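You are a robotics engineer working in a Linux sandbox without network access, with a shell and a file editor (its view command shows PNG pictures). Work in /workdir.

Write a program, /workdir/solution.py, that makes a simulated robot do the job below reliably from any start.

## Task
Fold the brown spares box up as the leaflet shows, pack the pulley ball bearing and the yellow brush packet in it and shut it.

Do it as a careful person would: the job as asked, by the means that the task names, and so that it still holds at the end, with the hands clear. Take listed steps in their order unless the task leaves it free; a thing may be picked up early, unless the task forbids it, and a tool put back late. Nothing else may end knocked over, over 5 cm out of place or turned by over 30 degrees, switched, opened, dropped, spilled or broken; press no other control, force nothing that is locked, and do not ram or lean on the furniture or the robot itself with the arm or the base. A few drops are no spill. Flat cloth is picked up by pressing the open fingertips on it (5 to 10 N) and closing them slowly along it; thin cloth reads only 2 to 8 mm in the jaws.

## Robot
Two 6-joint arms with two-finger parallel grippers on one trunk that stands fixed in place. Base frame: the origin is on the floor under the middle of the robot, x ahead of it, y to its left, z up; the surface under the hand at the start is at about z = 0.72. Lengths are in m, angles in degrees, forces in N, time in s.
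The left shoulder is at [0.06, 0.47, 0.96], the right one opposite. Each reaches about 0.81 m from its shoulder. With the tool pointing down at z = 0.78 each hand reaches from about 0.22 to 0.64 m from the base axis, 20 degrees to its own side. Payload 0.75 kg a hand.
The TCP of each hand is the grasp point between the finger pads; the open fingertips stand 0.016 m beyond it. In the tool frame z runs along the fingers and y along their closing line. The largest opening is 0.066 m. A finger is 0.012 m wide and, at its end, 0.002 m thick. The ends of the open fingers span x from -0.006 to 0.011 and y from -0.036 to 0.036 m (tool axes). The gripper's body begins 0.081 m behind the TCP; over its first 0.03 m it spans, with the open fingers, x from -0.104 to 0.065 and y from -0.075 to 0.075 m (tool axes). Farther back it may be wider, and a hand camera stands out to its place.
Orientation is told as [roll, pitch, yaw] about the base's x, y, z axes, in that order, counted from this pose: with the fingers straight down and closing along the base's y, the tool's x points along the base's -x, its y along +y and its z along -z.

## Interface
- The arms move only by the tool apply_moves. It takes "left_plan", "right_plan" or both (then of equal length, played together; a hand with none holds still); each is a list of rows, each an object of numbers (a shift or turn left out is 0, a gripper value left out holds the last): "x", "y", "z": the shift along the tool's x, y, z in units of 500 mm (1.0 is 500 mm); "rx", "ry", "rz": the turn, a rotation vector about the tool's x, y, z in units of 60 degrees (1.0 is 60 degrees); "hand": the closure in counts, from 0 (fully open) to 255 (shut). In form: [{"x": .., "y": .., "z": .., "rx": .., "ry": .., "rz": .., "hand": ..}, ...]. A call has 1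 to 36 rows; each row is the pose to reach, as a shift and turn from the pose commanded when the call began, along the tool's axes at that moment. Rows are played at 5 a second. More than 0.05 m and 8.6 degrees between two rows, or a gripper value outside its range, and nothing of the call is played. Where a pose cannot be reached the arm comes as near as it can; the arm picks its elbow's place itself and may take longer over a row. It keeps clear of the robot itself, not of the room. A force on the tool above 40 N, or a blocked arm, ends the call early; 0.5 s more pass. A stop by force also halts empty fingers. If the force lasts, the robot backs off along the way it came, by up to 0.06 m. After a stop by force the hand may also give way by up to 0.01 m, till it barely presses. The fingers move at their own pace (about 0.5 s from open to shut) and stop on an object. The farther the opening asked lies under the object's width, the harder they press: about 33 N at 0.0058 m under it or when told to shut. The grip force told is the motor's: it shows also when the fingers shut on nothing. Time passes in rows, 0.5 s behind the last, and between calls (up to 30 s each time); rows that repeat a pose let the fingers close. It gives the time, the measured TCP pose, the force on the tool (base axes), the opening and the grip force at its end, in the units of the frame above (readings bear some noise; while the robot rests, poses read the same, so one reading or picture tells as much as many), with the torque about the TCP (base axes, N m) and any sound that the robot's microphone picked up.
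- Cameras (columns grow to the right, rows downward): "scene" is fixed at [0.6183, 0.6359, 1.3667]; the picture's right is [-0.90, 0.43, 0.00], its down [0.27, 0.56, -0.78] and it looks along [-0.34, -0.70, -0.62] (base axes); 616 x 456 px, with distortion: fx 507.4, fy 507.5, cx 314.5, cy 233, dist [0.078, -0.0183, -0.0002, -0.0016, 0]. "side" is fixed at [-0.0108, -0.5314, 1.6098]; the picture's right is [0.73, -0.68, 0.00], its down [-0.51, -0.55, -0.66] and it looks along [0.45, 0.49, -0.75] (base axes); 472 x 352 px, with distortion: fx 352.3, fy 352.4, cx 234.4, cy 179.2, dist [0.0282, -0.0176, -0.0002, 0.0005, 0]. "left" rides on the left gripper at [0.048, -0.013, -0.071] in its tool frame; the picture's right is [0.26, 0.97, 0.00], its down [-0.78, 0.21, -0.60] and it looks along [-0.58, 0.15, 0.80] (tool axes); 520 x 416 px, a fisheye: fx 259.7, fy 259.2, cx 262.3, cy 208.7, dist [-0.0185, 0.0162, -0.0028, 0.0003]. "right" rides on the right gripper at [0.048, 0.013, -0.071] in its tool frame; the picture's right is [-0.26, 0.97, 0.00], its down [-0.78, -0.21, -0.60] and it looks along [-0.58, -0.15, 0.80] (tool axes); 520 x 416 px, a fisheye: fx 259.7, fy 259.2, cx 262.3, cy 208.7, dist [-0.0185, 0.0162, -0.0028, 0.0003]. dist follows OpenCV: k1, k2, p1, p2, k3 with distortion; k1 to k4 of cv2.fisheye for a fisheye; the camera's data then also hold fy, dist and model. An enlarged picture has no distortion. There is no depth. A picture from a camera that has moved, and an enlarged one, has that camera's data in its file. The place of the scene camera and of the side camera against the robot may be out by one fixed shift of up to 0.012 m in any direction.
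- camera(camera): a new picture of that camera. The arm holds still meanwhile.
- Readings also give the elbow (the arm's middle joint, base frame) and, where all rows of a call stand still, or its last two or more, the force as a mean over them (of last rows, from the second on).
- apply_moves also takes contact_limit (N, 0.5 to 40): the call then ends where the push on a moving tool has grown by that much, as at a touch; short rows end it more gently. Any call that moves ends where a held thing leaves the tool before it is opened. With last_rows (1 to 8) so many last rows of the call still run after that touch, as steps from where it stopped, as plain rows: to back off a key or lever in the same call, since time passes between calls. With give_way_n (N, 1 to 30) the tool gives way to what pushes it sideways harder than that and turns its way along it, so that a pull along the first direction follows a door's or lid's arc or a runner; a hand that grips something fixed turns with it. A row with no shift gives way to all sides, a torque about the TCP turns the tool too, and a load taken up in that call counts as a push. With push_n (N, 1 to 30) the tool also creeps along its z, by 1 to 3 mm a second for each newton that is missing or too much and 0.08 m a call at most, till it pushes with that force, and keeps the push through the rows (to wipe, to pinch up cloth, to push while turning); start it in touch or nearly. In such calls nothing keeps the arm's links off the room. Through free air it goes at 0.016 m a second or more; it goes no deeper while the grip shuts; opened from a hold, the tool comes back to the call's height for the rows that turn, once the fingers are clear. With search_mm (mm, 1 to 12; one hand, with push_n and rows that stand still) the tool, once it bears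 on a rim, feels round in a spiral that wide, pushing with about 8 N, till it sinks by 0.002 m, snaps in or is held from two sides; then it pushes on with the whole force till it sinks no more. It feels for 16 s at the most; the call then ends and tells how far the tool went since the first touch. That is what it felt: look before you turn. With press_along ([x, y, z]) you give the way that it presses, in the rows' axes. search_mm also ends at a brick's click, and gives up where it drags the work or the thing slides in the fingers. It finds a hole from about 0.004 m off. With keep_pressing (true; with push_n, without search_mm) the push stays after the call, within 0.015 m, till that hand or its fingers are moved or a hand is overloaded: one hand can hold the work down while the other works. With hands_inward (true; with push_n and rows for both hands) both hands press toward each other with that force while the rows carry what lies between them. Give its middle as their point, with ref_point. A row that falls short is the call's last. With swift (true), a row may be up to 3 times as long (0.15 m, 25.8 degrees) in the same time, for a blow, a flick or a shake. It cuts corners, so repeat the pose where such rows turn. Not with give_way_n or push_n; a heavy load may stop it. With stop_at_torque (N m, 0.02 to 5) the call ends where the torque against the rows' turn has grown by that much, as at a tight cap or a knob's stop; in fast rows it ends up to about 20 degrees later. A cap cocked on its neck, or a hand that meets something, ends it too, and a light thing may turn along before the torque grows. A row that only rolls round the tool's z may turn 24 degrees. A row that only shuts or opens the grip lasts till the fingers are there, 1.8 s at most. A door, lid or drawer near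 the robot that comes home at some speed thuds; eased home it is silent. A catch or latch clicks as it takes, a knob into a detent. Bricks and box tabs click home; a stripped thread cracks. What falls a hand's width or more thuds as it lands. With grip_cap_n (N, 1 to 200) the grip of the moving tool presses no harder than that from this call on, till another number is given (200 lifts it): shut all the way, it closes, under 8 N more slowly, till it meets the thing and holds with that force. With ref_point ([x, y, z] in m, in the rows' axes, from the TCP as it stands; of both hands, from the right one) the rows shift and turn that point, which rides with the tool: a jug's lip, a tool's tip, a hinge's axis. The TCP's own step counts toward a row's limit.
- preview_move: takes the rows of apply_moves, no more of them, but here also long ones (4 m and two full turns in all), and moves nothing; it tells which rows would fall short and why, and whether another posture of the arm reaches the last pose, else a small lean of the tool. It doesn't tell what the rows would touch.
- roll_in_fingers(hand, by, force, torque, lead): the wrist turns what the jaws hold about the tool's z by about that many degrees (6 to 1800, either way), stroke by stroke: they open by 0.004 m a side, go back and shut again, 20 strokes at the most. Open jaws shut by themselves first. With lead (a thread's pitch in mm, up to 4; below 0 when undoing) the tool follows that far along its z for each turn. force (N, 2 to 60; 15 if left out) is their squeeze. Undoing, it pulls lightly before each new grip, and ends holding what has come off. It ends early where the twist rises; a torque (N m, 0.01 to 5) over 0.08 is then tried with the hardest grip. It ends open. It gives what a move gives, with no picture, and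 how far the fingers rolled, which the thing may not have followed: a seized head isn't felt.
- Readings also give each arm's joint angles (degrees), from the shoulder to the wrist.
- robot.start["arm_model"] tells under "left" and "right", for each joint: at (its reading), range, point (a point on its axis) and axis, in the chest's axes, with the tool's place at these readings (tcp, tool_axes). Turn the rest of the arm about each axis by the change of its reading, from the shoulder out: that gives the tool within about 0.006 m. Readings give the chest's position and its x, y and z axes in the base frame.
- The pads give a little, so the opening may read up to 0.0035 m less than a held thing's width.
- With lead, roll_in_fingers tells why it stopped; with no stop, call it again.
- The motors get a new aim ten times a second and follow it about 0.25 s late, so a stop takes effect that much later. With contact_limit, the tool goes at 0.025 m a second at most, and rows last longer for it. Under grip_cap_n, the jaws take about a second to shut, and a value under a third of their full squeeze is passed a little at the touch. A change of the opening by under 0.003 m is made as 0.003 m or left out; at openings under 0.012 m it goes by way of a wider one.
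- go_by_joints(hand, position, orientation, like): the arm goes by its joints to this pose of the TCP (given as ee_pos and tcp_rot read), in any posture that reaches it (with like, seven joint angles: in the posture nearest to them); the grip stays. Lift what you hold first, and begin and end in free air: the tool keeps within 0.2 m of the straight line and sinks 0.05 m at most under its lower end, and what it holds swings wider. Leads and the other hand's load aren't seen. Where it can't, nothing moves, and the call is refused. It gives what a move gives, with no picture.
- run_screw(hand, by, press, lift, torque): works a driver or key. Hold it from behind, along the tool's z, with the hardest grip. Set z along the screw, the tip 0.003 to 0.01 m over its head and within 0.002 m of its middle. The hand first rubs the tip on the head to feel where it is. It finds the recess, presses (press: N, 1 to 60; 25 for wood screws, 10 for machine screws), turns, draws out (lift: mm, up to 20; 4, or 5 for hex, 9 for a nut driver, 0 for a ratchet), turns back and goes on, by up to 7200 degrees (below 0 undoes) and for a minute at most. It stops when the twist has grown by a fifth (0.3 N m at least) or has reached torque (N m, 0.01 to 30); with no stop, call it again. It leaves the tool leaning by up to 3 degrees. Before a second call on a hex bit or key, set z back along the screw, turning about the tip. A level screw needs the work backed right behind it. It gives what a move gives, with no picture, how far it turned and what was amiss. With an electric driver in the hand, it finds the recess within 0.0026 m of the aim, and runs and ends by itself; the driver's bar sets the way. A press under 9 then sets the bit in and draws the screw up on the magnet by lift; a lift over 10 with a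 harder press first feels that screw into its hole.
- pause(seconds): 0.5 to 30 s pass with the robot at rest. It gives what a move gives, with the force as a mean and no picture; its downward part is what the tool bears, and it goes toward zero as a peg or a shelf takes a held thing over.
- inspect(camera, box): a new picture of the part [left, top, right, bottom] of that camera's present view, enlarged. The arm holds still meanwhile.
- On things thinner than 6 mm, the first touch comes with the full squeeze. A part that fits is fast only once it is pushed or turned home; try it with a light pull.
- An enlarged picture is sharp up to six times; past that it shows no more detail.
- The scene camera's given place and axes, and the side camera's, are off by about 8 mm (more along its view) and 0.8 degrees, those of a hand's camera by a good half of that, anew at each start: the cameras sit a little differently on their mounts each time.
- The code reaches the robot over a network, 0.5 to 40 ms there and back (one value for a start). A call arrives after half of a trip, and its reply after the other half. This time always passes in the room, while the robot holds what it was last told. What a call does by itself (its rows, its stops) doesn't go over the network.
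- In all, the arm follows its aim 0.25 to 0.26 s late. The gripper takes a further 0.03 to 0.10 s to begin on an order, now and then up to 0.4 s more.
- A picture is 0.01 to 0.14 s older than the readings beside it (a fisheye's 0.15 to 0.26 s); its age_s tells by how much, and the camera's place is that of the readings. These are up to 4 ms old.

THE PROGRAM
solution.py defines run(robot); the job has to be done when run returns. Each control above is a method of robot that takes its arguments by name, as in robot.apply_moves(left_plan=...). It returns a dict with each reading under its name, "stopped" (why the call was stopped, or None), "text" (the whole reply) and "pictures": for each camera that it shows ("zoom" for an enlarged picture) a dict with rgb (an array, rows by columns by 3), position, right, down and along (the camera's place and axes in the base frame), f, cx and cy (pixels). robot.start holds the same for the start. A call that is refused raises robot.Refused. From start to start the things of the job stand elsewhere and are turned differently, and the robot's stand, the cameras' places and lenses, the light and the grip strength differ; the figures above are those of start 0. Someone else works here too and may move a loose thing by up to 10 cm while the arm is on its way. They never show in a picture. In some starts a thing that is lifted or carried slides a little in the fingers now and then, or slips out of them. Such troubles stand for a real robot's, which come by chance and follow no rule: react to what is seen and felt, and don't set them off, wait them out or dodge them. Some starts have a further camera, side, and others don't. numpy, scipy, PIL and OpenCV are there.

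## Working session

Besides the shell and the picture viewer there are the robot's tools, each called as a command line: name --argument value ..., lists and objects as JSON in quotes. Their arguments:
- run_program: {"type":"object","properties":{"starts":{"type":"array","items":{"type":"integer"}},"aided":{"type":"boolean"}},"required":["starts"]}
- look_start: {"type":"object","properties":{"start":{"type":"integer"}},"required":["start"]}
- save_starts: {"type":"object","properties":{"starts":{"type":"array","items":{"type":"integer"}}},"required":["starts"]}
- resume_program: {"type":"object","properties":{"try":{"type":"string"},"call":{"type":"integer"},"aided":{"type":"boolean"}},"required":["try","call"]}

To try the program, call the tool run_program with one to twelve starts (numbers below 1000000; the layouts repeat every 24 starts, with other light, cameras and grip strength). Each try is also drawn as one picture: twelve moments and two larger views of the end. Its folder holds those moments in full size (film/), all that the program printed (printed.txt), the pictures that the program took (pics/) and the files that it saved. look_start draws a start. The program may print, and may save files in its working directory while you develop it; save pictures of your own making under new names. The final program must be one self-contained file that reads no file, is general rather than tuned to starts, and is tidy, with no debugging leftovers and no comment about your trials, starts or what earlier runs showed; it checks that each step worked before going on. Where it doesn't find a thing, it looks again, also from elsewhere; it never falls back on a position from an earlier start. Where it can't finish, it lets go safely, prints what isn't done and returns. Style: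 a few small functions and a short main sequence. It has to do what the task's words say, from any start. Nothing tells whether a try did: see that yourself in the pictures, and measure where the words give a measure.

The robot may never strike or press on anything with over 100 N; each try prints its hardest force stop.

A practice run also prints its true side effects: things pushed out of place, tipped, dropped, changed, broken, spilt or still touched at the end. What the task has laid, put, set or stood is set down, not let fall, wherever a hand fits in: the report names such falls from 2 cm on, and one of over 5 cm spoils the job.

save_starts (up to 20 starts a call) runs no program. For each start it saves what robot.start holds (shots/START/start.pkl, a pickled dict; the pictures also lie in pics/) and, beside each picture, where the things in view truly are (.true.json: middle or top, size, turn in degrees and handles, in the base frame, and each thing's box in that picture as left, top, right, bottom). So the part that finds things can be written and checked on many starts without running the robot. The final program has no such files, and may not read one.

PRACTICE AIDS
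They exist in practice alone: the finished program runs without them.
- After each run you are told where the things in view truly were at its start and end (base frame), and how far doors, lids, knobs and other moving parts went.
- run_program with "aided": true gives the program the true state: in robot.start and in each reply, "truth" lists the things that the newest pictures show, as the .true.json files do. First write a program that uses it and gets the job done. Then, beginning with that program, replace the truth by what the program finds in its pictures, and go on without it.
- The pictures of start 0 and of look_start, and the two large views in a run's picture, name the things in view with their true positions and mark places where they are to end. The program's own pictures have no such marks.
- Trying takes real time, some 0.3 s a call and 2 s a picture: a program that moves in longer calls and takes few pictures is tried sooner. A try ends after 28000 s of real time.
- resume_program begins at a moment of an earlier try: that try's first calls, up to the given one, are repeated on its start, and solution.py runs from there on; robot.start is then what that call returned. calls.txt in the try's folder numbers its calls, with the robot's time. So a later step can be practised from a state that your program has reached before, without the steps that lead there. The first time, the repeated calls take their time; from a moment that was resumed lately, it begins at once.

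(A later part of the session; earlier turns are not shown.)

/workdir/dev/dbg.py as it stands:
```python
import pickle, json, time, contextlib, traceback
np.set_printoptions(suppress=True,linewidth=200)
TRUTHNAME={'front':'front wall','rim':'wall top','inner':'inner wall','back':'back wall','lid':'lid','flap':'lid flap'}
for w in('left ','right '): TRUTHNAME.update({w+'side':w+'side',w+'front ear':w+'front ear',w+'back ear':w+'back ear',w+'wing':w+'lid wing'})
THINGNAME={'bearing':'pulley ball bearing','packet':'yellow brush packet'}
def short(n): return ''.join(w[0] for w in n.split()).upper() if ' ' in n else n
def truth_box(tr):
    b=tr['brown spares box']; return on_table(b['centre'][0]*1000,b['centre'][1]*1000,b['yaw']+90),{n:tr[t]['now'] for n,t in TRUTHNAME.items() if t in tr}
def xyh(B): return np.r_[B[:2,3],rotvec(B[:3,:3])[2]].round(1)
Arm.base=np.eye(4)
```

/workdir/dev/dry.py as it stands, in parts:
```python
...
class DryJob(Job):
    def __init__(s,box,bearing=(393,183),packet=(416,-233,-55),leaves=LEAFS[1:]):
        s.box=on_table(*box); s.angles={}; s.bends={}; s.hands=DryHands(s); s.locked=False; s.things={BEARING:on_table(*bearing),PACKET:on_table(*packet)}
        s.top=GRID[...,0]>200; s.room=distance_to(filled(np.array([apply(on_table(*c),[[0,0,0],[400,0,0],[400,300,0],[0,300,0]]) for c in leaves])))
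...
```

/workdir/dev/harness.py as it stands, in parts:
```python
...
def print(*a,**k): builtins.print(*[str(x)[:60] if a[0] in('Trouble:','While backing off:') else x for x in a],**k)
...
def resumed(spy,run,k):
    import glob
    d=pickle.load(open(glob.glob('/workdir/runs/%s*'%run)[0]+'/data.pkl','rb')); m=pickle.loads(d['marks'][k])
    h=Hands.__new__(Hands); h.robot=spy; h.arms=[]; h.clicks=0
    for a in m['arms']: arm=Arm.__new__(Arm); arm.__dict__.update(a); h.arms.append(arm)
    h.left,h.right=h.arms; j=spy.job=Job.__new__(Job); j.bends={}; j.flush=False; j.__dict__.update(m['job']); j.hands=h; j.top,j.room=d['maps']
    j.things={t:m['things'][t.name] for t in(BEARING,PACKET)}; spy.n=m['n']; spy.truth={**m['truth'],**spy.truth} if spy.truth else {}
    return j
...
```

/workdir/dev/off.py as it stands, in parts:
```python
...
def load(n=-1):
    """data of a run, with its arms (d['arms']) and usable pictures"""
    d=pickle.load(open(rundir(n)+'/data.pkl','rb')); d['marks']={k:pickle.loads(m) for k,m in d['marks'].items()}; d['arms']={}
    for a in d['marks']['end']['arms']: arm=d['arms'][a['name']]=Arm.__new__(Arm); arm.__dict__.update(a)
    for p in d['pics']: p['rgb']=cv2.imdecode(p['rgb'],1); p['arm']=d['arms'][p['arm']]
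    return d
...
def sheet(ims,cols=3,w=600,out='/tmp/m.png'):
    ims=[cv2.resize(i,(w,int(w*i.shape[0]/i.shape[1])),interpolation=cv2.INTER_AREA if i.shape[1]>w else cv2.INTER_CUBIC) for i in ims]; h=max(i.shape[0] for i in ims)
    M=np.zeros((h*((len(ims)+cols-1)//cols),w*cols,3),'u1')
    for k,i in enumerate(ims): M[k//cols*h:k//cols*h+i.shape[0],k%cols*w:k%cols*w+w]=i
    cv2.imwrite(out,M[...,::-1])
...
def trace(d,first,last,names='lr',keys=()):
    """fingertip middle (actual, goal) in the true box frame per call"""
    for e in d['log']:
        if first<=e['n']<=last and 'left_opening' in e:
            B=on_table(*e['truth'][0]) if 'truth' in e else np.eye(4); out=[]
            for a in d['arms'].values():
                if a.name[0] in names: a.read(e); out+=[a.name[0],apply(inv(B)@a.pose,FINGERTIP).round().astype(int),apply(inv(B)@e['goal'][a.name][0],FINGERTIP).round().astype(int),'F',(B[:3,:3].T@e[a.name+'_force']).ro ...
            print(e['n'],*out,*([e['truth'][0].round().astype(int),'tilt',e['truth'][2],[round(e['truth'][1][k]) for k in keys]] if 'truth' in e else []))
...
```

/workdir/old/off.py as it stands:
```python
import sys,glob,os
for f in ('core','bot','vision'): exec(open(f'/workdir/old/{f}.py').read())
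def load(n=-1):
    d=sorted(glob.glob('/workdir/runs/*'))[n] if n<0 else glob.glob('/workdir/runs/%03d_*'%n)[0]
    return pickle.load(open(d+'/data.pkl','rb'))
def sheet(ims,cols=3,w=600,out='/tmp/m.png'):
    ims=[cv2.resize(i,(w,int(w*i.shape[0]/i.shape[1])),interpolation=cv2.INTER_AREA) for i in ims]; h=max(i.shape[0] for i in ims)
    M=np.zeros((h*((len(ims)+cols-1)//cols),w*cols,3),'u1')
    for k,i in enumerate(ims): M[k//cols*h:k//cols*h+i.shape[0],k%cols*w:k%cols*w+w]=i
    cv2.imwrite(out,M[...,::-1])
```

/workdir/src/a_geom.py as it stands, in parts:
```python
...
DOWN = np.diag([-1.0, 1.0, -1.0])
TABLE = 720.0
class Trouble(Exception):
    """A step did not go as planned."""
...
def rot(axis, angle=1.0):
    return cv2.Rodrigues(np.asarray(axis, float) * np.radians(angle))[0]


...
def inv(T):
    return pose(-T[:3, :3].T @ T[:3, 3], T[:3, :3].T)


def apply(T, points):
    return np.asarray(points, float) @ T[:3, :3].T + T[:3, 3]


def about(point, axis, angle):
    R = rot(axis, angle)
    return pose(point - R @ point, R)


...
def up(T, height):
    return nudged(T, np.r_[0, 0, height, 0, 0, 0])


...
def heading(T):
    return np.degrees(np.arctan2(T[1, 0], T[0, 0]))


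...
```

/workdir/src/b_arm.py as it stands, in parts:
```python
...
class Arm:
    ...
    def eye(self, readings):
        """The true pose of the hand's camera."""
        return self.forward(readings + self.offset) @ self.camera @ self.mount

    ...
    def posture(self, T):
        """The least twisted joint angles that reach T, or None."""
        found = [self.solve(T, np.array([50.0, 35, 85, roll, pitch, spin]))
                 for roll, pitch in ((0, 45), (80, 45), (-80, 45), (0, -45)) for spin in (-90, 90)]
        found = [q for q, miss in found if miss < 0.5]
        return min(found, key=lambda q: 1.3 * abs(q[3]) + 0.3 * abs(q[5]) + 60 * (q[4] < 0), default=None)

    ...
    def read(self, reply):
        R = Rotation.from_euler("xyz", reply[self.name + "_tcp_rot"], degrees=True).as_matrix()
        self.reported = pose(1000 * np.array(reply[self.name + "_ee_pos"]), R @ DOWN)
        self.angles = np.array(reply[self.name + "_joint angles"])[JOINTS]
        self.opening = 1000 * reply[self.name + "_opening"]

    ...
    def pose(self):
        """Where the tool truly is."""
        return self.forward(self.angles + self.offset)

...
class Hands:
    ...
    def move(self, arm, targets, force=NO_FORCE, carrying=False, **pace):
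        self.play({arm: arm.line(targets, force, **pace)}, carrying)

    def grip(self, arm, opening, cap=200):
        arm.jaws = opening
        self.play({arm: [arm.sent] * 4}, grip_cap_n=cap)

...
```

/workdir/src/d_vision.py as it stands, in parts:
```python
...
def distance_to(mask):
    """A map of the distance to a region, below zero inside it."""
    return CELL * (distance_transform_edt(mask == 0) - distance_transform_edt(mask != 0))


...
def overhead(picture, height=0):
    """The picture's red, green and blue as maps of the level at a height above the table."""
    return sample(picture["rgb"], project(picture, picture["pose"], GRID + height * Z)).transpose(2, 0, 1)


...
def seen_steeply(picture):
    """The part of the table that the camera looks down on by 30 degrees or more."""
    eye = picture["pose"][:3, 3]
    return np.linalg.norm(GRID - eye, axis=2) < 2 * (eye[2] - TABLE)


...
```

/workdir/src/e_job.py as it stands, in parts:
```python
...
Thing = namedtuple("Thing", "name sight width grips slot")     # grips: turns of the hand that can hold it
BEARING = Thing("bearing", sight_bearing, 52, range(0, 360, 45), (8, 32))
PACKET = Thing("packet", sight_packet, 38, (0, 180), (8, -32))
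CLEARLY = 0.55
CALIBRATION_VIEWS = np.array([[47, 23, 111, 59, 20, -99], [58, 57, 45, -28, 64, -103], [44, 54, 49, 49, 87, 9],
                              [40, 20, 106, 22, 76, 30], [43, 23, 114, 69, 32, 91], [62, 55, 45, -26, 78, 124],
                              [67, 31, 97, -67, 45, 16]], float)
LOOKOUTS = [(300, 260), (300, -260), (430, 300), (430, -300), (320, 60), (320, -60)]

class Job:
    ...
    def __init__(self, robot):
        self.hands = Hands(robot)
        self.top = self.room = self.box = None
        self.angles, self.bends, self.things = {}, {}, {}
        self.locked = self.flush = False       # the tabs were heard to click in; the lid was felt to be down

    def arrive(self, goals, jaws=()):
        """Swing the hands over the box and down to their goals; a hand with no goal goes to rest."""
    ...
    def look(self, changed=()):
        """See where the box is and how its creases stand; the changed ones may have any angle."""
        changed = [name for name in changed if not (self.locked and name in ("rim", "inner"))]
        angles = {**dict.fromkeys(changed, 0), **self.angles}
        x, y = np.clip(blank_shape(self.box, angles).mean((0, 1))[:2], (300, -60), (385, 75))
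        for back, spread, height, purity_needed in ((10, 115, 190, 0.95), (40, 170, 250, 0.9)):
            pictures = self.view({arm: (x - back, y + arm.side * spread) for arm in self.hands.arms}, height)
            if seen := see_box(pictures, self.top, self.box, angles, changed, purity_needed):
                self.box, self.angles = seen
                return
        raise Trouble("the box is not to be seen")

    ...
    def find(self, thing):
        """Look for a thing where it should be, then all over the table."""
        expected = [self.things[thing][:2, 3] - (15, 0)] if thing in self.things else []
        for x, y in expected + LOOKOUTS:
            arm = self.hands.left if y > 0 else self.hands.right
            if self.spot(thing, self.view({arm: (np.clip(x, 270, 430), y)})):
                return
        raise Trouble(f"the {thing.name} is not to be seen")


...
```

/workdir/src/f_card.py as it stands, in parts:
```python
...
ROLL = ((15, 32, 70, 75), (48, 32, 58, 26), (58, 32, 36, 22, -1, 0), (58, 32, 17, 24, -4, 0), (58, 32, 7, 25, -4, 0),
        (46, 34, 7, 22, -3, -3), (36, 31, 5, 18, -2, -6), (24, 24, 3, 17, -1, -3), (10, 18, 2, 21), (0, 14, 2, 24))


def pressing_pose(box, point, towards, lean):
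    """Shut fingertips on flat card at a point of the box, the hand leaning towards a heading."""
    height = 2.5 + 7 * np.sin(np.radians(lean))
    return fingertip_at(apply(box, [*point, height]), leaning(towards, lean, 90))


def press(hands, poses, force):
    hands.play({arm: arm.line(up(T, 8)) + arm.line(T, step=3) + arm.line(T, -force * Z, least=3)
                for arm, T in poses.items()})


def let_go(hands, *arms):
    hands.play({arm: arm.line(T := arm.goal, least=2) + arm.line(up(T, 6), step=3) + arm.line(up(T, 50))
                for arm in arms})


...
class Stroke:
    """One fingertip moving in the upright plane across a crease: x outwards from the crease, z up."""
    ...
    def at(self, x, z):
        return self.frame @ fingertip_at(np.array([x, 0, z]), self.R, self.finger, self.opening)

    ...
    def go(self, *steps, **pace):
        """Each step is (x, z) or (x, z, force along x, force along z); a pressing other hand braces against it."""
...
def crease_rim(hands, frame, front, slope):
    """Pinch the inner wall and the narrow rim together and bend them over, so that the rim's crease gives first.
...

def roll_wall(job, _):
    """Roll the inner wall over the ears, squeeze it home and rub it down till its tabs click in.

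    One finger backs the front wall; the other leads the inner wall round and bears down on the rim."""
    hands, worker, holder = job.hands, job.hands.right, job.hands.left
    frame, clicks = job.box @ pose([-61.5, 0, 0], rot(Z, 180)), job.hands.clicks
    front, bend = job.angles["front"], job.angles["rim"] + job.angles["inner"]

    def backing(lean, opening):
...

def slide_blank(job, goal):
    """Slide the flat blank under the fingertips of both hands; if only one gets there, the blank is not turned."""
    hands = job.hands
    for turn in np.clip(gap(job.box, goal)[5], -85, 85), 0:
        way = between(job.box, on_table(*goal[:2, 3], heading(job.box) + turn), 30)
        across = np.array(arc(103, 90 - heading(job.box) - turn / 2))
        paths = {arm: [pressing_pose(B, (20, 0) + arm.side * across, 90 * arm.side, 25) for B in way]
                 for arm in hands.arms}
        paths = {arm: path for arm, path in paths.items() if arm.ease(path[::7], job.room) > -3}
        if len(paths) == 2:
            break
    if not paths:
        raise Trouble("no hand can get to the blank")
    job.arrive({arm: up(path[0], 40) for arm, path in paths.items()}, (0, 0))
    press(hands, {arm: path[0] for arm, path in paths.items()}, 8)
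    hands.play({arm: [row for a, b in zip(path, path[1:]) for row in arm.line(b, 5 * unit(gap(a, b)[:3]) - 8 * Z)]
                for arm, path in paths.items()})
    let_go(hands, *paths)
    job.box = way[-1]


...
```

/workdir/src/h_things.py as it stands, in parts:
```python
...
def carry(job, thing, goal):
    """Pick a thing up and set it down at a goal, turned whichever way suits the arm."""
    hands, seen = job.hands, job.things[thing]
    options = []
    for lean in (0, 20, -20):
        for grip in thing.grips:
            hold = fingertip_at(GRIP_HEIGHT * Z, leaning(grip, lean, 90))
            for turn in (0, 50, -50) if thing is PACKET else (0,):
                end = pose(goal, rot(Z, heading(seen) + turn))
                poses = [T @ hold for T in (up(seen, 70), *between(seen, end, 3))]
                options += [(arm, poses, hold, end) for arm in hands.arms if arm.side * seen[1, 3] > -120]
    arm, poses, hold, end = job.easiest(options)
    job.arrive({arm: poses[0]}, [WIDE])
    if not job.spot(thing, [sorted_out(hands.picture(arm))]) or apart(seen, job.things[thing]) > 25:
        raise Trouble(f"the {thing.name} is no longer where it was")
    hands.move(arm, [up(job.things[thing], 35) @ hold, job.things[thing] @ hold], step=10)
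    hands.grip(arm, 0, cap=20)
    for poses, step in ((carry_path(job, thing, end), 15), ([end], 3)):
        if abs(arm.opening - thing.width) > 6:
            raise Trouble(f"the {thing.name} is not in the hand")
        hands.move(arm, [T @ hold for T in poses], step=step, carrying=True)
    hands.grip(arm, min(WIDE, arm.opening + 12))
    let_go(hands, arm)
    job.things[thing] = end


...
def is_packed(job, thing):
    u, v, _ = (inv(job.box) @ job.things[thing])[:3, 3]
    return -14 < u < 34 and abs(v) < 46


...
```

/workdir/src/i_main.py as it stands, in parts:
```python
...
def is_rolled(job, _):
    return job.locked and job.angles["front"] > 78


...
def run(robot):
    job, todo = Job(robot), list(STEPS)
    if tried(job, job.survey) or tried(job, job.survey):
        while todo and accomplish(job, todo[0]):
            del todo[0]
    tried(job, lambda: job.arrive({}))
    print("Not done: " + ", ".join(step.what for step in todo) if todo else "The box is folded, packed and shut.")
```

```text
truly, at the end (base frame, m): brown spares box middle [0.304, -0.002, 0.721], turned -15.0 degrees; pulley ball bearing middle [0.28, 0.015, 0.734], turned 126.0 degrees; brown spares box inside top [0.304, -0.001, 0.723], turned -15.0 degrees; yellow brush packet middle [0.336, -0.001, 0.734], turned -150.0 degrees; brown spares box right front ear middle [0.344, -0.073, 0.741], turned to 89.5 degrees (shut 90.0, open 0.0); brown spares box wall top middle [0.289, -0.059, 0.761], turned to 85.7 degrees (shut 90.0, open 0.0); brown spares box front wall middle [0.288, -0.062, 0.741], turned to 89.2 degrees (shut 90.0, open 0.0); brown spares box lid flap middle [0.291, -0.051, 0.749], turned to 87.3 degrees (shut 90.0, open 0.0); brown spares box inner wall middle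 [0.29, -0.055, 0.742], turned to 93.2 degrees (shut 90.0, open 0.0); brown spares box back wall middle [0.319, 0.058, 0.741], turned to 86.6 degrees (shut 90.0, open 0.0); brown spares box left back ear middle [0.261, 0.069, 0.741], turned to 89.2 degrees (shut 90.0, open 0.0); brown spares box right side middle [0.382, -0.023, 0.741], turned to 89.9 degrees (shut 90.0, open 0.0); brown spares box left front ear middle [0.233, -0.044, 0.741], turned to 89.5 degrees (shut 90.0, open 0.0); brown spares box lid middle [0.305, 0.005, 0.762], turned to 91.6 degrees (shut 90.0, open 0.0); brown spares box left lid wing middle [0.232, 0.021, 0.748], turned to 95.5 degrees (shut 90.0, open 0.0); leaflet middle [0.727, -0.235, 0.853], turned -91.0 degrees
truly, parts that move: brown spares box right front ear turns from 90 (shut) to 0 (open) degrees: -0 at the start, -47.1 to 150.7 on the way, 89.5 at the end; brown spares box right side turns from 90 (shut) to 0 (open) degrees: 0 at the start, -0.1 to 151.1 on the way, 89.9 at the end; brown spares box left back ear turns from 90 (shut) to 0 (open) degrees: 0 at the start, -27.9 to 150.2 on the way, 89.2 at the end; brown spares box front wall turns from 90 (shut) to 0 (open) degrees: -0 at the start, -0.3 to 90.9 on the way, 89.2 at the end; brown spares box left side turns from 90 (shut) to 0 (open) degrees: 0 at the start, -0.1 to 146.4 on the way, 88.7 at the end; brown spares box left lid wing turns from 90 (shut) to 0 (open) degrees: 0 at the start, 0 to 161.8 on the way, 95.5 at the end; brown spares box right back ear turns from 90 (shut) to 0 (open) degrees: 0 at the start, -47 to 151.6 on the way, 89.2 at the end; brown spares box wall top turns from 90 (shut) to 0 (open) degrees: -0 at the start, -0 to 100.6 on the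 way, 85.7 at the end

start 68: the program ran to its end; ended at 1205 s after 586 calls; force stops 0; side effects: none; picture: runs/076_start68/film.png
truly, at the start (base frame, m): brown spares box middle [0.377, -0.039, 0.721], turned -81.0 degrees; pulley ball bearing middle [0.497, 0.169, 0.731], turned 68.0 degrees; brown spares box inside top [0.379, -0.039, 0.723], turned -81.0 degrees; yellow brush packet middle [0.464, -0.188, 0.731], turned -21.0 degrees; brown spares box right side middle [0.393, -0.139, 0.721], turned to 0.0 degrees (shut 90.0, open 0.0); brown spares box right front ear middle [0.311, -0.151, 0.721], turned to -0.0 degrees (shut 90.0, open 0.0); brown spares box right back ear middle [0.472, -0.126, 0.721], turned to 0.0 degrees (shut 90.0, open 0.0); brown spares box front wall middle [0.297, -0.052, 0.721], turned to -0.0 degrees (shut 90.0, open 0.0); brown spares box wall top middle [0.274, -0.055, 0.721], turned to -0.0 degrees (shut 90.0, open 0.0); brown spares box back wall middle [0.457, -0.027, 0.721], turned to -0.0 degrees (shut 90.0, open 0.0); brown spares box inner wall middle [0.252, -0.059, 0.721], turned to 0.0 degrees (shut 90.0, open 0.0); brown spares box left side middle [0.361, 0.061, 0.721], turned to 0.0 degrees (shut 90.0, open 0.0); brown spares box right lid wing middle [0.549, -0.105, 0.721], turned to 0.0 degrees (shut 90.0, open 0.0); brown spares box left front ear middle [0.28, 0.048, 0.721], turned to -0.0 degrees (shut 90.0, open 0.0); brown spares box left back ear middle [0.441, 0.073, 0.721], turned to 0.0 degrees (shut 90.0, open 0.0); brown spares box lid middle [0.532, -0.015, 0.721], turned to -0.0 degrees (shut 90.0, open 0.0)
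truly, at the end (base frame, m): brown spares box middle [0.31, -0.01, 0.721], turned -13.0 degrees; pulley ball bearing middle [0.278, 0.003, 0.734], turned 156.0 degrees; brown spares box inside top [0.31, -0.008, 0.723], turned -13.0 degrees; yellow brush packet middle [0.346, -0.008, 0.734], turned 18.0 degrees; brown spares box right front ear middle [0.352, -0.08, 0.741], turned to 89.5 degrees (shut 90.0, open 0.0); brown spares box wall top middle [0.296, -0.067, 0.761], turned to 79.9 degrees (shut 90.0, open 0.0); leaflet middle [0.658, -0.425, 0.853], turned -90.0 degrees; brown spares box front wall middle [0.296, -0.07, 0.741], turned to 89.3 degrees (shut 90.0, open 0.0); brown spares box lid flap middle [0.298, -0.058, 0.75], turned to 87.8 degrees (shut 90.0, open 0.0); brown spares box inner wall middle [0.297, -0.063, 0.743], turned to 98.9 degrees (shut 90.0, open 0.0); brown spares box back wall middle [0.324, 0.052, 0.741], turned to 86.5 degrees (shut 90.0, open 0.0); brown spares box left back ear middle [0.265, 0.061, 0.741], turned to 89.2 degrees (shut 90.0, open 0.0); brown spares box left front ear middle [0.24, -0.053, 0.742], turned to 89.5 degrees (shut 90.0, open 0.0); brown spares box right side middle [0.389, -0.028, 0.741], turned to 89.4 degrees (shut 90.0, open 0.0); brown spares box right back ear middle [0.381, 0.034, 0.741], turned to 89.2 degrees (shut 90.0, open 0.0); brown spares box lid middle [0.311, -0.002, 0.763], turned to 90.8 degrees (shut 90.0, open 0.0)
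truly, parts that move: brown spares box right side turns from 90 (shut) to 0 (open) degrees: 0 at the start, 0 to 146.9 on the way, 89.4 at the end; brown spares box right front ear turns from 90 (shut) to 0 (open) degrees: -0 at the start, -30 to 150.1 on the way, 89.5 at the end; brown spares box right back ear turns from 90 (shut) to 0 (open) degrees: 0 at the start, -29.9 to 150.7 on the way, 89.2 at the end; brown spares box front wall turns from 90 (shut) to 0 (open) degrees: -0 at the start, -0.3 to 90.8 on the way, 89.3 at the end; brown spares box wall top turns from 90 (shut) to 0 (open) degrees: -0 at the start, -0 to 102.3 on the way, 79.9 at the end; brown spares box back wall turns from 90 (shut) to 0 (open) degrees: -0 at the start, -0.2 to 90.8 on the way, 86.5 at the end; brown spares box inner wall turns from 90 (shut) to 0 (open) degrees: 0 at the start, 0 to 110.4 on the way, 98.9 at the end; brown spares box left side turns from 90 (shut) to 0 (open) degrees: 0 at the start, -0.1 to 146.3 on the way, 88.5 at the end
```

```bash
cd /workdir; python dev/summ.py 076 | grep -v "END" | sed 's/ The box is folded, packed and / OK/; s/ real.*//' | cut -c1-260; sed -n '/STEP 8/,$p' runs/076_start76/log.txt | cut -c1-170
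```

```text
== 076_start62 |0@46 |1@59 |2@72 6 27 86 |3@132 32 86 |4@164 86 |5@192 85 |6@207 86 |7@234 86 |8@249 0/5/19 36/6/18 |9@282 cc 89/81/98 |10@329 7 35 49 |11@390 26 93 |12@435 39 96 |13@467 |14@485 |15@503 36/0 |16@534 87/94 OK calls 585 sim 1188
== 076_start64 |0@46 |1@59 |2@72 34 86 |3@115 34 89 |4@148 90 |5@175 90 |6@190 -22 90 |7@217 89 |8@232 1/5/19 37/7/18 |9@265 cc 89/83/96 |10@307 8 33 48 |11@370 29 97 |12@416 40 96 |13@448 |14@466 |15@484 36/0 |16@515 87/92 OK calls 565 sim 1147
== 076_start68 |0@46 |1@59 |2@72 19 86 |3@114 24 87 |4@146 90 |5@174 84 |6@189 89 |7@216 90 |8@231 0/9/14 34/13/13 |9@265 cc 89/78/101 |10@311 5 33 46 |11@372 7 36 98 |12@435 44 96 |13@467 |14@485 |15@503 36/0 |16@534 86/91 OK calls 586 sim 1205
== 076_start74 |0@46 |1@59 |2@72 7 30 87 |3@132 6 24 86 |4@183 89 |5@210 89 |6@225 89 |7@252 86 |8@267 0/3/25 34/4/25 |9@300 cc 89/82/97 |10@359 8 33 46 |11@420 8 35 94 |12@483 40 97 |13@515 |14@533 |15@551 36/0 |16@582 87/94 OK calls 632 sim 1267
== 076_start75 |0@46 |1@59 |2@72 6 27 87 |3@133 6 26 86 |4@183 89 |5@211 89 |6@226 89 |7@253 87 |8@268 4/8/1 41/7/0 |9@301 cc 89/81/98 |10@349 8 32 46 |11@412 29 95 |12@458 42 97 |13@490 |14@508 |15@526 37/0 |16@557 87/94 OK calls 610 sim 1237
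== 076_start76 |0@49 |1@62 |2@75 7 20 86 |3@136 28 86 |4@168 84 |5@195 85 |6@210 90 |7@237 86 |8@252 -0/6/19 33/10/20 |9@286 cc 89/79/100 89/79/99 89/80/99 89/80/98 89/81/98 89/81/98 89/82/97 89/82/97 89/82/97 calls 479 sim 912
    s: #46 spot bearing 0.47 NO
    9: * call 322 stopped row 9 (right hand): the force on the tool passed its limit at 40
    9: Trouble: the right hand has no hold of the card
    9: Trouble: the right hand has no hold of the card
    9: Trouble: the right hand has no hold of the card
    9: Trouble: the right hand has no hold of the card
    9: Trouble: the right hand has no hold of the card
    9: Trouble: the right hand has no hold of the card
    9: Trouble: the right hand has no hold of the card
    9: Trouble: the right hand has no hold of the card
    9: Not done: roll the inner wall in, fold up the flap, fold up the right wing, fold up the left wing, pack the bearing, pack the packet, raise the lid, s
== 076_start80 |0@46 |1@59 |2@72 19 86 |3@115 33 88 |4@148 85 |5@176 85 |6@191 90 |7@218 89 |8@233 0/2/31 28/2/36 |9@266 cc 89/80/99 |10@312 6 36 46 |11@373 28 95 |12@418 41 95 |13@450 |14@468 |15@486 36/0 |16@517 87/93 OK calls 569 sim 1166
== 076_start84 |0@49 |1@62 |2@75 6 28 86 |3@135 7 31 87 |4@185 89 |5@212 89 |6@227 89 |7@254 90 |8@269 5/6/2 43/6/2 |9@302 cc 89/83/96 |10@364 7 34 48 |11@425 28 99 |12@469 39 96 |13@501 |14@519 |15@537 36/0 |16@568 86/91 OK calls 617 sim 1267
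    s: #46 spot bearing 0.32 NO
== 076_start85 |0@46 |1@59 |2@72 15 86 |3@115 28 86 |4@149 89 |5@177 85 |6@192 89 |7@219 90 |8@234 0/4/23 31/6/25 |9@267 cc 89/81/98 |10@313 -0 19 52 |11@374 27 92 |12@419 38 95 |13@451 |14@469 |15@487 36/0 |16@518 87/93 OK calls 568 sim 1150
== 076_start87 |0@46 |1@59 |2@72 7 29 87 |3@132 6 28 87 |4@182 89 |5@209 90 |6@224 90 |7@251 91 |8@266 2/9/0 2/10/1 41/9/0 |9@317 cc 90/75/103 |10@364 8 33 50 |11@427 28 96 |12@473 41 96 |13@505 |14@523 |15@541 36/0 |16@572 86/91 OK calls 621 sim 1234
== 076_start90 |0@49 |1@62 |2@75 23 86 |3@128 32 87 |4@161 83 |5@189 85 |6@204 89 |7@231 90 |8@246 3/8/8 40/7/7 |9@278 cc 89/81/98 |10@332 7 35 48 |11@393 28 91 |12@439 36 97 |13@471 |14@489 |15@545 36/0 |16@576 86/91 OK calls 629 sim 1276
    s: #46 spot bearing 0.36 NO
    #95 look [318. 14.5 -0.1] off [8. -0.5 -0.1] pur 0.99
    #114 look [318.3 15.1 -0.1] off [7.3 -0.9 -0.1] pur 1.00 LS=22(23)
    #128 look [319. 15.8 -0.2] off [8. -0.2 -0.2] pur 0.99 LS=83(86)
    #147 look [319.5 13.6 -0.3] off [7.5 -1.4 -0.3] pur 0.99 RS=31(32)
    #174 look [385.7 -0.1 90. ] off [7.7 -1.1 0. ] pur 0.99
    #189 look [386.4 -1.1 90.3] off [7.4 -1.1 -0.7] pur 0.99 LFE=89(83)
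    #204 look [387.1 -0.4 90.5] off [7.1 -1.4 -0.5] pur 0.99 LBE=89(85) LFE=89(83)
    #216 look [332.3 11.8 90.5] off [7.3 -1.2 -0.5] pur 0.99 LFE=89(83)
    #231 look [333.5 10.3 90.4] off [7.5 -0.7 -0.6] pur 0.99 RFE=89(89) LFE=89(83)
    #278 look [336.1 10.9 90.5] off [7.1 -1.1 -0.5] pur 0.99 front=40(40) rim=6(7) inner=2(7) LBE=90(85)
    #332 look [341.6 9.9 91.2] off [7.6 -1.1 -0.8] pur 0.99 front=87(89) rim=80(81) inner=99(98) LBE=90(85)
    #344 look [335.3 -23.6 84.6] off [7.3 -0.6 -0.4] pur 0.99 LBE=89(85)
    #380 look [336.3 -20.6 84.8] off [7.3 -1.6 -0.2] pur 0.99 flap=36(35) LBE=89(85)
    #393 look [336.4 -20.4 84.8] off [7.4 -1.4 -0.2] pur 0.99 flap=46(48) LBE=89(85)
    #405 look [276.5 79.5 -12. ] off [7.5 -0.5 0. ] pur 0.99 LBE=89(85)
    #425 look [273.9 75.8 -12.4] off [7.9 0.8 -0.4] pur 0.99 RW=29(28) LBE=89(85) RS=85(90)
    #439 look [274.2 76.1 -12.5] off [8.2 1.1 -0.5] pur 0.99 RW=92(91) RS=85(90)
    #457 look [274.5 76.1 -12.2] off [7.5 0.1 -0.2] pur 0.99 LW=37(36) RS=84(90)
    #471 look [275. 76.6 -12.5] off [8. 0.6 -0.5] pur 0.99 LW=97(97) RBE=85(90) RS=85(90)
    #486 look [273.2 80.4 -12.4] off [8.2 1.4 -0.4] pur 0.98 RBE=85(90) RS=85(90)
    14: Trouble: the packet is not in the hand
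    #506 look [272.8 80. -12.3] off [7.8 1. -0.3] pur 0.99 RBE=85(90) RS=85(90)
    14: #509 spot packet 0.00 NO
    14: #512 spot packet 0.00 NO
    14: #515 spot packet 0.04 NO
    14: #518 spot packet 0.00 NO
    14: #521 spot packet 0.00 NO
    14: #524 spot packet 0.00 NO
    #542 look [273.2 80.1 -12.4] off [8.2 1.1 -0.4] pur 0.98 RBE=85(90) RS=85(90)
== 076_start94 |0@46 |1@59 |2@72 7 26 84 |3@132 7 30 86 |4@182 -6 89 |5@209 86 |6@224 86 |7@251 89 |8@266 1/6/18 36/8/17 |9@300 cc 89/80/99 |10@348 7 34 48 |11@409 28 94 |12@454 36 95 |13@486 |14@504 |15@522 36/0 |16@553 87/93 OK calls 603 sim 1216
STEP 8 fold up the front wall call 252 t=536
  #272 look [331.8  18.   89.5] off [-0.2  3.   0.5] pur 0.99 front=2(-0) rim=-0(6) inner=21(19) LBE=89(85) LFE=89(84)
  #286 look [332.2  17.7  89.4] off [0.2 2.7 0.4] pur 1.00 front=33(33) rim=9(10) inner=17(20) LBE=89(85)
STEP 9 roll the inner wall in call 286 t=602
  * call 312 stopped row 4 (right hand): the held thing left the tool; the commanded 
  * call 314 stopped row 3 (right hand): the held thing left the tool; the commanded 
  * call 322 heard click, click
  * call 322 stopped row 9 (right hand): the force on the tool passed its limit at 40
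Trouble: stopped in row 9 (right hand): the force on the tool passed 
  #334 look [337.2  17.9  90.4] off [0.2 2.9 0.4] pur 0.99 front=92(89) rim=34(79) inner=34(100) LBE=90(85) RS=83(88)
Trouble: the right hand has no hold of the card
  #352 look [337.8  17.2  90.3] off [-0.2  3.2  0.3] pur 0.99 front=89(89) rim=49(79) inner=35(99) LBE=90(85) RS=83(88)
Trouble: the right hand has no hold of the card
  #370 look [338.4  16.7  90.3] off [0.4 2.7 0.3] pur 1.00 front=89(89) rim=48(80) inner=36(99) LBE=90(85) RS=83(88)
Trouble: the right hand has no hold of the card
  #388 look [339.   16.2  90.2] off [0.  3.2 0.2] pur 1.00 front=89(89) rim=49(80) inner=36(98) LBE=90(85)
Trouble: the right hand has no hold of the card
  #406 look [339.9  15.2  90.2] off [-0.1  3.2  0.2] pur 1.00 front=89(89) rim=49(81) inner=36(98) LBE=90(85)
Trouble: the right hand has no hold of the card
  #424 look [340.1  14.8  90.1] off [0.1 2.8 0.1] pur 1.00 front=88(89) rim=50(81) inner=36(98) LBE=90(85)
Trouble: the right hand has no hold of the card
  #442 look [341.   14.4  90.1] off [0.  3.4 0.1] pur 1.00 front=88(89) rim=49(82) inner=36(97) LBE=90(85)
Trouble: the right hand has no hold of the card
  #460 look [340.6  13.   89.9] off [-0.4  3.  -0.1] pur 1.00 front=89(89) rim=49(82) inner=36(97) LBE=90(85)
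Trouble: the right hand has no hold of the card
  #478 look [341.   12.3  89.8] off [ 0.   3.3 -0.2] pur 1.00 front=89(89) rim=50(82) inner=35(97) LBE=90(85)
Not done: roll the inner wall in, fold up the flap, fold up the right wing, fold up the left wing, pack the bearing, pack the packet, raise the lid, shut the lid
calls 479 sim 912 real 956 cpu 30 01:41:33
END front=89 rim=82 inner=97 back=0 lid=-0 flap=-0 LS=88 LFE=90 LBE=85 LW=0 RS=88 RFE=90 RBE=86 RW=0
```

```bash
cd /workdir && sed -n '/STEP 14/,/STEP 15/p' runs/076_start90/log.txt | cut -c1-170; cat > /tmp/t2.py <<'E'
exec(open('/workdir/dev/off.py').read())
d=load('076_start90'); trace(d,489,500,'r')
ims=[]
for p in d['pics']:
    if 489<p['n']<530: t=p['truth']['yellow brush packet']; print(p['n'],p['arm'].name,np.array(t['centre'])*1000,t['yaw'],t.get('tilt'),p['arm'].eye(p['readings'])[:3,3].round()); ims.append(p['rgb'])
sheet([ims[0],ims[3],ims[5],ims[-1]],4,400)
E
python /tmp/t2.py; grep -B1 -A3 "STEP 6" runs/076_start64/log.txt | cut -c1-150;  grep -A3 "STEP 4" runs/076_start94/log.txt | cut -c1-150
```

```text
STEP 14 pack the packet call 489 t=1025
  #492 spot packet 1.11 [ 526.8 -236.9    0. ] off [ 7.8 -1.9] 0
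Trouble: the packet is not in the hand
  #506 look [272.8  80.  -12.3] off [ 7.8  1.  -0.3] pur 0.99 RBE=85(90) RS=85(90)
  #509 spot packet 0.00 NO 
  #512 spot packet 0.00 NO 
  #515 spot packet 0.04 NO 
  #518 spot packet 0.00 NO 
  #521 spot packet 0.00 NO 
  #524 spot packet 0.00 NO 
  #527 spot packet 1.07 [ 539.1 -141.     0. ] off [ 4.1 -2. ] 0
  #530 spot packet 1.12 [ 541.  -140.8    0. ] off [ 6.  -1.8] 0
  #542 look [273.2  80.1 -12.4] off [ 8.2  1.1 -0.4] pur 0.98 RBE=85(90) RS=85(90)
  #545 spot packet 1.24 [271.3  47.7   0. ] off [ 8.3 -1.3] 0
STEP 15 raise the lid call 545 t=1116
490 r [ 322 -255   77] [ 322 -254   75] F [-3 -1  4] op66 [265  79 -12] tilt 0 []
491 r [ 322 -255   77] [ 322 -254   75] F [-5 -3  4] op66 [265  79 -12] tilt 0 []
493 r [ 324 -255    7] [ 322 -255    5] F [-16 -11   5] op66 [265  79 -12] tilt 0 []
494 r [ 326 -254    5] [ 322 -255    5] F [-6 -3  2] op0 [265  79 -12] tilt 0 []
495 r [ 325 -255    5] [ 326 -254    5] F [-10  -7   0] op0 [265  79 -12] tilt 0 []
496 r [ 326 -254    6] [ 326 -254    5] F [-11  -8   0] op0 [265  79 -12] tilt 0 []
497 r [ 336 -253   39] [ 334 -253   39] F [ 0 -1 -6] op0 [265  79 -12] tilt 0 []
498 r [ 337 -253   77] [ 334 -253   79] F [ 7  5 -7] op0 [265  79 -12] tilt 0 []
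499 r [ 337 -253   77] [ 334 -253   79] F [ 7  4 -6] op0 [265  79 -12] tilt 0 []
500 r [ 330 -259   96] [ 334 -253   79] F [ 0  0 -5] op0 [265  79 -12] tilt 0 []
492 right [ 519. -235.  731.] 180.0 0 [ 598. -250.  860.]
504 left [ 535. -139.  731.] -180.0 0 [245. 181. 982.]
506 right [ 535. -139.  731.] -180.0 0 [249. -28. 978.]
509 right [ 535. -139.  731.] -180.0 0 [ 386. -224.  979.]
512 left [ 535. -139.  731.] -180.0 0 [248. 254. 981.]
515 right [ 535. -139.  731.] -180.0 0 [ 252. -250.  975.]
518 left [ 535. -139.  731.] -180.0 0 [380. 293. 982.]
521 right [ 535. -139.  731.] -180.0 0 [ 384. -290.  978.]
524 left [ 535. -139.  731.] -180.0 0 [267.  50. 983.]
527 right [ 535. -139.  731.] -180.0 0 [271. -48. 981.]
  #190 look [384.9   1.4  89.7] off [-1.1 -3.6 -0.3] pur 0.99 LBE=89(90) RFE=-15(-22)
STEP 6 fold in the right front ear call 190 t=404
  #202 look [329.5  15.   89.6] off [-0.5 -3.  -0.4] pur 0.99 RFE=-15(-22)
  #217 look [330.2  13.9  89.4] off [-0.8 -3.1 -0.6] pur 0.99 RFE=89(90)
STEP 7 fold in the right back ear call 217 t=467
STEP 4 fold in the left front ear call 182 t=354
  #194 look [386.7  -2.1  89.9] off [ 3.7  0.9 -0.1] pur 0.98 LFE=-14(-6) LBE=-12(-6)
  #209 look [387.5  -3.5  89.9] off [ 3.5  0.5 -0.1] pur 0.99 LFE=89(89)
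STEP 5 fold in the left back ear call 209 t=423
```

View /tmp/m.png

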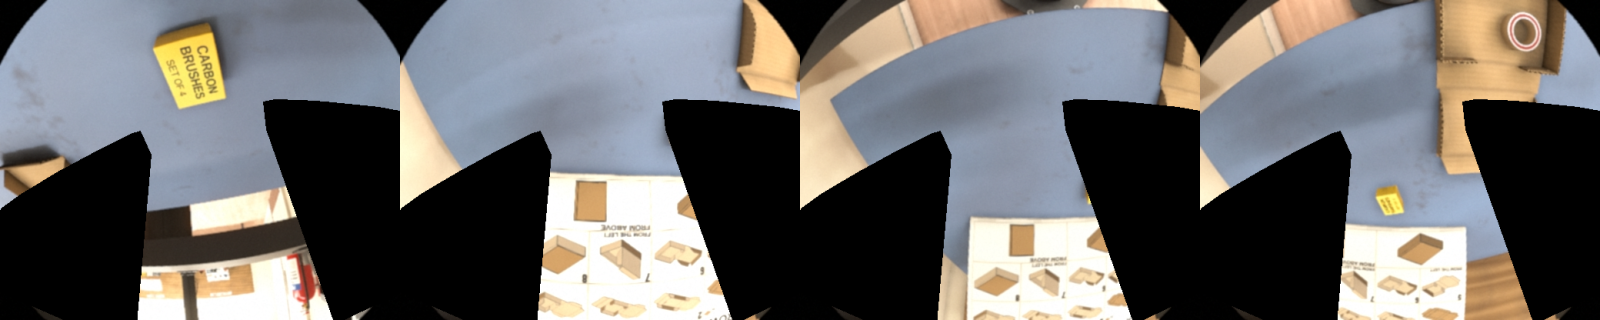

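```bash
cd /workdir && cat > /tmp/t2.py <<'E'
exec(open('/workdir/dev/off.py').read())
d=load('076_start90'); top=d['maps'][0]; P={p['arm'].name:p for p in d['pics'] if p['n'] in(512,515)}
def cover(spots):
    c=0
    for x,y in spots:
        p=P['left' if y>0 else 'right']; a=p['arm']; T=pose([x,y,TABLE+190],DOWN); q=a.posture(T)
        if q is None: print('no',x,y); continue
        pic=dict(p,pose=T@a.camera,rgb=((p['rgb'].sum(2)>30)[...,None]*np.ones(3)).astype('f4'))
        c=c+1*(distance_to((overhead(pic,11)[0]>.9)&seen_steeply(pic))<-28)
    return c
ims=[]
for spots in (LOOKOUTS,list(product((280,430),(-350,-210,-70,70,210,350)))):
    c=cover(spots); im=np.dstack([np.minimum(c,3)*80,np.minimum(c,3)*80,top*150]).astype('u1')
    for x in range(100,900,100): im[:,int((x-100)/2)]=255
    for y in range(-600,600,100): im[int((y+600)/2)]=255
    ims.append(np.ascontiguousarray(im.transpose(1,0,2)[::-1,::-1]))
sheet(ims,2,700)
E
python /tmp/t2.py
```

```text
(no output)
```

View /tmp/m.png

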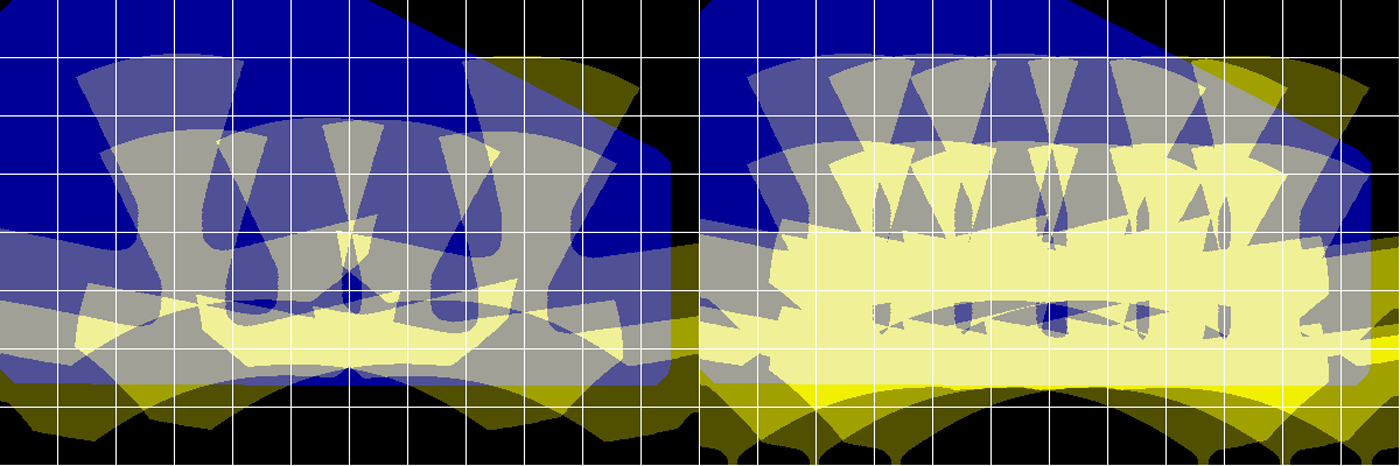

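```bash
cd /workdir && cat > /tmp/t2.py <<'E'
exec(open('/workdir/dev/off.py').read())
for r in sorted(glob.glob('/workdir/runs/07[056]_*')):
    d=pickle.load(open(r+'/data.pkl','rb')); m={k:pickle.loads(v) for k,v in d['marks'].items()}
    if 15 not in m: continue
    tr=m[15]['truth']; B=truth_box(tr)[0]; o=[]
    for n,t in THINGNAME.items(): o+=[n[0],(apply(inv(B),np.array(tr[t]['centre'])*1000)-[8,32 if n=='bearing' else -32,0]).round().astype(int),tr[t].get('tilt')]
    print(r[14:],*o,round((tr[t]['yaw']-heading(B)+90)%180-90),end=' | ' if int(r[-1])%2 else '\n')
E
python /tmp/t2.py | sed 's/  */ /g; s/\[ /[/g'; grep -l "left the tool" runs/07[056]_*/log.txt | wc -l; for f in runs/0[5-7]*/log.txt; do awk -v f=$f '/^STEP/{k=$2} (k==0||k==1||k==13||k==14)&&/Trouble|\*/{print f,k,$0}' $f; done | grep -v start60 | cut -c1-150 | head -20
```

```text
070_start44 b [-3 1 14] 0 p [2 0 14] 0 -61
070_start46 b [2 -4 14] 0 p [-3 1 14] 0 -32
070_start47 b [3 -5 14] 0 p [1 6 26] 27 -58 | 070_start48 b [3 1 14] 0 p [0 2 14] 0 -22
070_start49 b [2 -6 14] 0 p [0 3 26] 26 -51 | 070_start51 b [1 1 14] 0 p [-5 7 14] 0 -44 | 070_start52 b [-2 2 14] 0 p [1 4 14] 0 -33
070_start54 b [-1 2 14] 0 p [-2 4 14] 0 -50
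070_start57 b [2 -5 14] 0 p [-1 -1 14] 0 -11 | 070_start65 b [4 -3 14] 0 p [-1 5 14] 0 -31 | 070_start69 b [2 -3 14] 0 p [2 3 14] 0 -39 | 075_start50 b [1 -6 14] 0 p [0 -1 14] 0 62
075_start53 b [3 -2 14] 0 p [0 5 25] 26 -66 | 075_start55 b [1 -5 14] 0 p [2 2 14] 0 -38 | 075_start56 b [1 -5 14] 0 p [-3 3 14] 0 -34
075_start58 b [0 -2 14] 0 p [1 -1 14] 0 9
075_start59 b [1 -6 14] 0 p [2 -1 14] 0 -57 | 075_start61 b [-3 1 14] 0 p [-1 3 14] 0 -23 | 075_start63 b [4 -5 14] 0 p [-1 3 14] 0 -42 | 075_start66 b [-1 -6 14] 0 p [0 0 14] 0 -86
075_start67 b [0 3 14] 0 p [4 2 14] 0 13 | 075_start70 b [3 2 14] 0 p [-2 1 14] 0 -30
076_start62 b [0 -5 14] 0 p [0 -1 14] 0 -79
076_start64 b [2 -2 14] 0 p [1 3 14] 0 -46
076_start68 b [-4 1 14] 0 p [2 -2 14] 0 -58
076_start74 b [1 -4 14] 0 p [-3 -2 14] 0 -87
076_start75 b [0 -5 14] 0 p [-3 0 14] 0 -43 | 076_start80 b [0 -4 14] 0 p [-1 4 14] 0 -34
076_start84 b [3 -5 14] 0 p [-2 5 14] 0 -38
076_start85 b [-1 2 14] 0 p [-2 3 14] 0 -24 | 076_start87 b [3 -5 14] 0 p [0 0 14] 0 -43 | 076_start90 b [3 -2 14] 0 p [-4 2 14] 0 12
076_start94 b [2 -2 14] 0 p [-2 5 14] 0 -31
34
runs/052_start3/log.txt    * call 498 stopped stopped in row 4 (right hand): the force on the tool passed its limit at 41 N (the readings are from aft
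runs/052_start3/log.txt      h.play({R:R.line(B.at(*P),Rm@force,least=4),L:L.line(A(l).at(3,27),Rm@[-force[0],0,-2],least=4)})
runs/052_start3/log.txt      raise Trouble(stopped)
runs/052_start3/log.txt  <run_path>.Trouble: stopped in row 4 (right hand): the force on the tool passed its limit at 41 N (the readings are from afte
runs/057_start14/log.txt  Trouble: the flat blank is not to be seen
runs/057_start14/log.txt  Trouble: the flat blank is not to be seen
runs/062_start32/log.txt 14 Trouble: the packet is no longer where it was
runs/062_start32/log.txt 14 Trouble: the packet is no longer where it was
runs/062_start32/log.txt 14 Trouble: the packet is no longer where it was
runs/062_start32/log.txt 14 Trouble: the packet is no longer where it was
runs/062_start32/log.txt 14 Trouble: the packet is no longer where it was
runs/062_start32/log.txt 14 Trouble: the packet is no longer where it was
runs/065_start26/log.txt    * call 276 stopped row 4 (right hand): the held thing left the tool; the commanded 
runs/065_start26/log.txt    * call 284 heard click, click
runs/067_start26/log.txt    * call 283 stopped row 4 (right hand): the held thing left the tool; the commanded 
runs/067_start26/log.txt    * call 285 stopped row 4 (right hand): the held thing left the tool; the commanded 
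runs/067_start26/log.txt    * call 287 stopped row 3 (right hand): the held thing left the tool; the commanded 
runs/069_start26/log.txt    * call 291 stopped row 4 (right hand): the held thing left the tool; the commanded 
runs/069_start26/log.txt    * call 300 heard click, click
runs/071_start26/log.txt    * call 290 stopped row 4 (right hand): the held thing left the tool; the commanded 
```

```bash
cd /workdir && python - <<'E'
def sub(p,a,b):
    s=open(p).read(); assert s.count(a)==1,(p,a,s.count(a)); open(p,'w').write(s.replace(a,b))
e='src/e_job.py'
sub(e,"range(0, 360, 45), (8, 32))","range(0, 360, 45), (16, 38))")
sub(e,"(0, 180), (8, -32))","(0, 180), (-2, -33))")
sub(e,"LOOKOUTS = [(300, 260), (300, -260), (430, 300), (430, -300), (320, 60), (320, -60)]","LOOKOUTS = [(280 if y % 140 else 430, y) for y in range(-420, 421, 70)]")
sub(e,"""        self.locked = self.flush = False       # the tabs were heard to click in; the lid was felt to be down
""","""        self.flush = False       # the lid was felt to be down

    @property
    def locked(self):
        \"\"\"Whether the inner wall's tabs were heard to click in.\"\"\"
        return self.hands.clicks > 0
""")
sub(e,"""        changed = [name for name in changed if not (self.locked and name in ("rim", "inner"))]
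        angles = {**dict.fromkeys(changed, 0), **self.angles}
""","""        known = ROLLED if self.locked else {}
        changed = [name for name in changed if name not in known]
        angles = {**dict.fromkeys(changed, 0), **self.angles, **known}
""")
sub(e,"CLEARLY = 0.55\n","CLEARLY = 0.55\nROLLED = {\"front\": 89, \"rim\": 81, \"inner\": 98}\n")
sub(e,"""        \"\"\"Look for a thing where it should be, then all over the table.\"\"\"
        expected = [self.things[thing][:2, 3] - (15, 0)] if thing in self.things else []
        for x, y in expected + LOOKOUTS:
""","""        \"\"\"Look for a thing where it should be, then ever farther from there.\"\"\"
        expected = self.things.get(thing, self.box)[:2, 3] - (15, 0)
        for x, y in [expected] + sorted(LOOKOUTS, key=lambda spot: np.linalg.norm(spot - expected)):
""")
h='src/h_things.py'
sub(h,"arm.opening + 12","arm.opening + 9")
sub(h,"return -14 < u < 34 and abs(v) < 46","return -14 < u < 28 and abs(v) < abs(thing.slot[1]) + 8")
f='src/f_card.py'
s=open(f).read(); a=s.index("def roll_wall"); b=s.index("def slide_blank")
s=s[:a]+'''def seat_wall(hands, frame):
    """Squeeze the rolled wall home and rub it down till its tabs click in."""
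    arm, foot = hands.right, apply(frame, [-4, 0, 11])
    squeeze = Stroke(hands, arm, frame, 180, 0, 9)
    for cap in (9, 9, 13, 13, 16):
        hands.grip(arm, 0)
        if arm.opening < 5:
            raise Trouble("the inner wall has sprung back")
        squeezing = arm.goal
        for rock in (-7, 12) * 3:
            if arm.opening > 10.5:      # the tabs stick on the floor
                hands.move(arm, about(foot, frame[:3, 1], rock) @ squeezing, turn=2)
        hands.move(arm, squeezing, turn=2)
        hands.grip(arm, 0, cap=cap)
        squeeze.go((0, 21, 0, -2 * cap), (0, 13, 0, -2 * cap), (0, 13), least=4)
        if hands.clicks >= 2:
            break
        hands.grip(arm, 15)
        squeeze.go((0, 24), least=5)


def roll_wall(job, _):
    """Roll the inner wall over the ears and lock it.

    One finger backs the front wall; the other leads the inner wall round and bears down on the rim."""
    hands, worker, holder = job.hands, job.hands.right, job.hands.left
    frame = job.box @ pose([-61.5, 0, 0], rot(Z, 180))
    front, bend = job.angles["front"], job.angles["rim"] + job.angles["inner"]

    def backing(lean, opening):
        return Stroke(hands, worker, frame, 180, lean, opening)

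    held = pressing_pose(job.box, (45, 0), heading(job.box), 40)
    job.arrive({holder: up(held, 55), worker: backing(15, 60).at(110, 90)}, (0, 60))
    press(hands, {holder: held}, 15)
    if front < 78:
        frame = crease_rim(hands, frame, front, min(front + 0.9 * bend, 105))
    for lean, worker.jaws, *step in ROLL if front < 78 else STRADDLE:
        backing(lean, worker.jaws).go(step, step=6, turn=4, least=4)
    job.angles.update(ROLLED)
    seat_wall(hands, frame)
    hands.grip(worker, 30)
    let_go(hands, worker, holder)


'''+s[b:]
s=s.replace("(10, 18, 2, 21), (0, 14, 2, 24))\n","(10, 18, 2, 21), (0, 14, 2, 24))\nSTRADDLE = (0, 36, 12, 65), (0, 36, 12, 24), (0, 14, 2, 24)       # for a wall that is rolled but not locked\n")
open(f,'w').write(s)
sub('src/i_main.py','return job.locked and job.angles["front"] > 78','return job.locked')
E
sed -i "s/h.clicks=0$/h.clicks=2*(k>9)/; s/j.__dict__.update(m\['job'\]);/j.__dict__.update({a:b for a,b in m['job'].items() if a!='locked'});/" dev/harness.py; sed -i 's/ s.locked=False;/ s.flush=False;/' dev/dry.py; grep -n "clicks" dev/harness.py | cut -c1-120
```

```text
55:    h=Hands.__new__(Hands); h.robot=spy; h.arms=[]; h.clicks=2*(k>9)
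```

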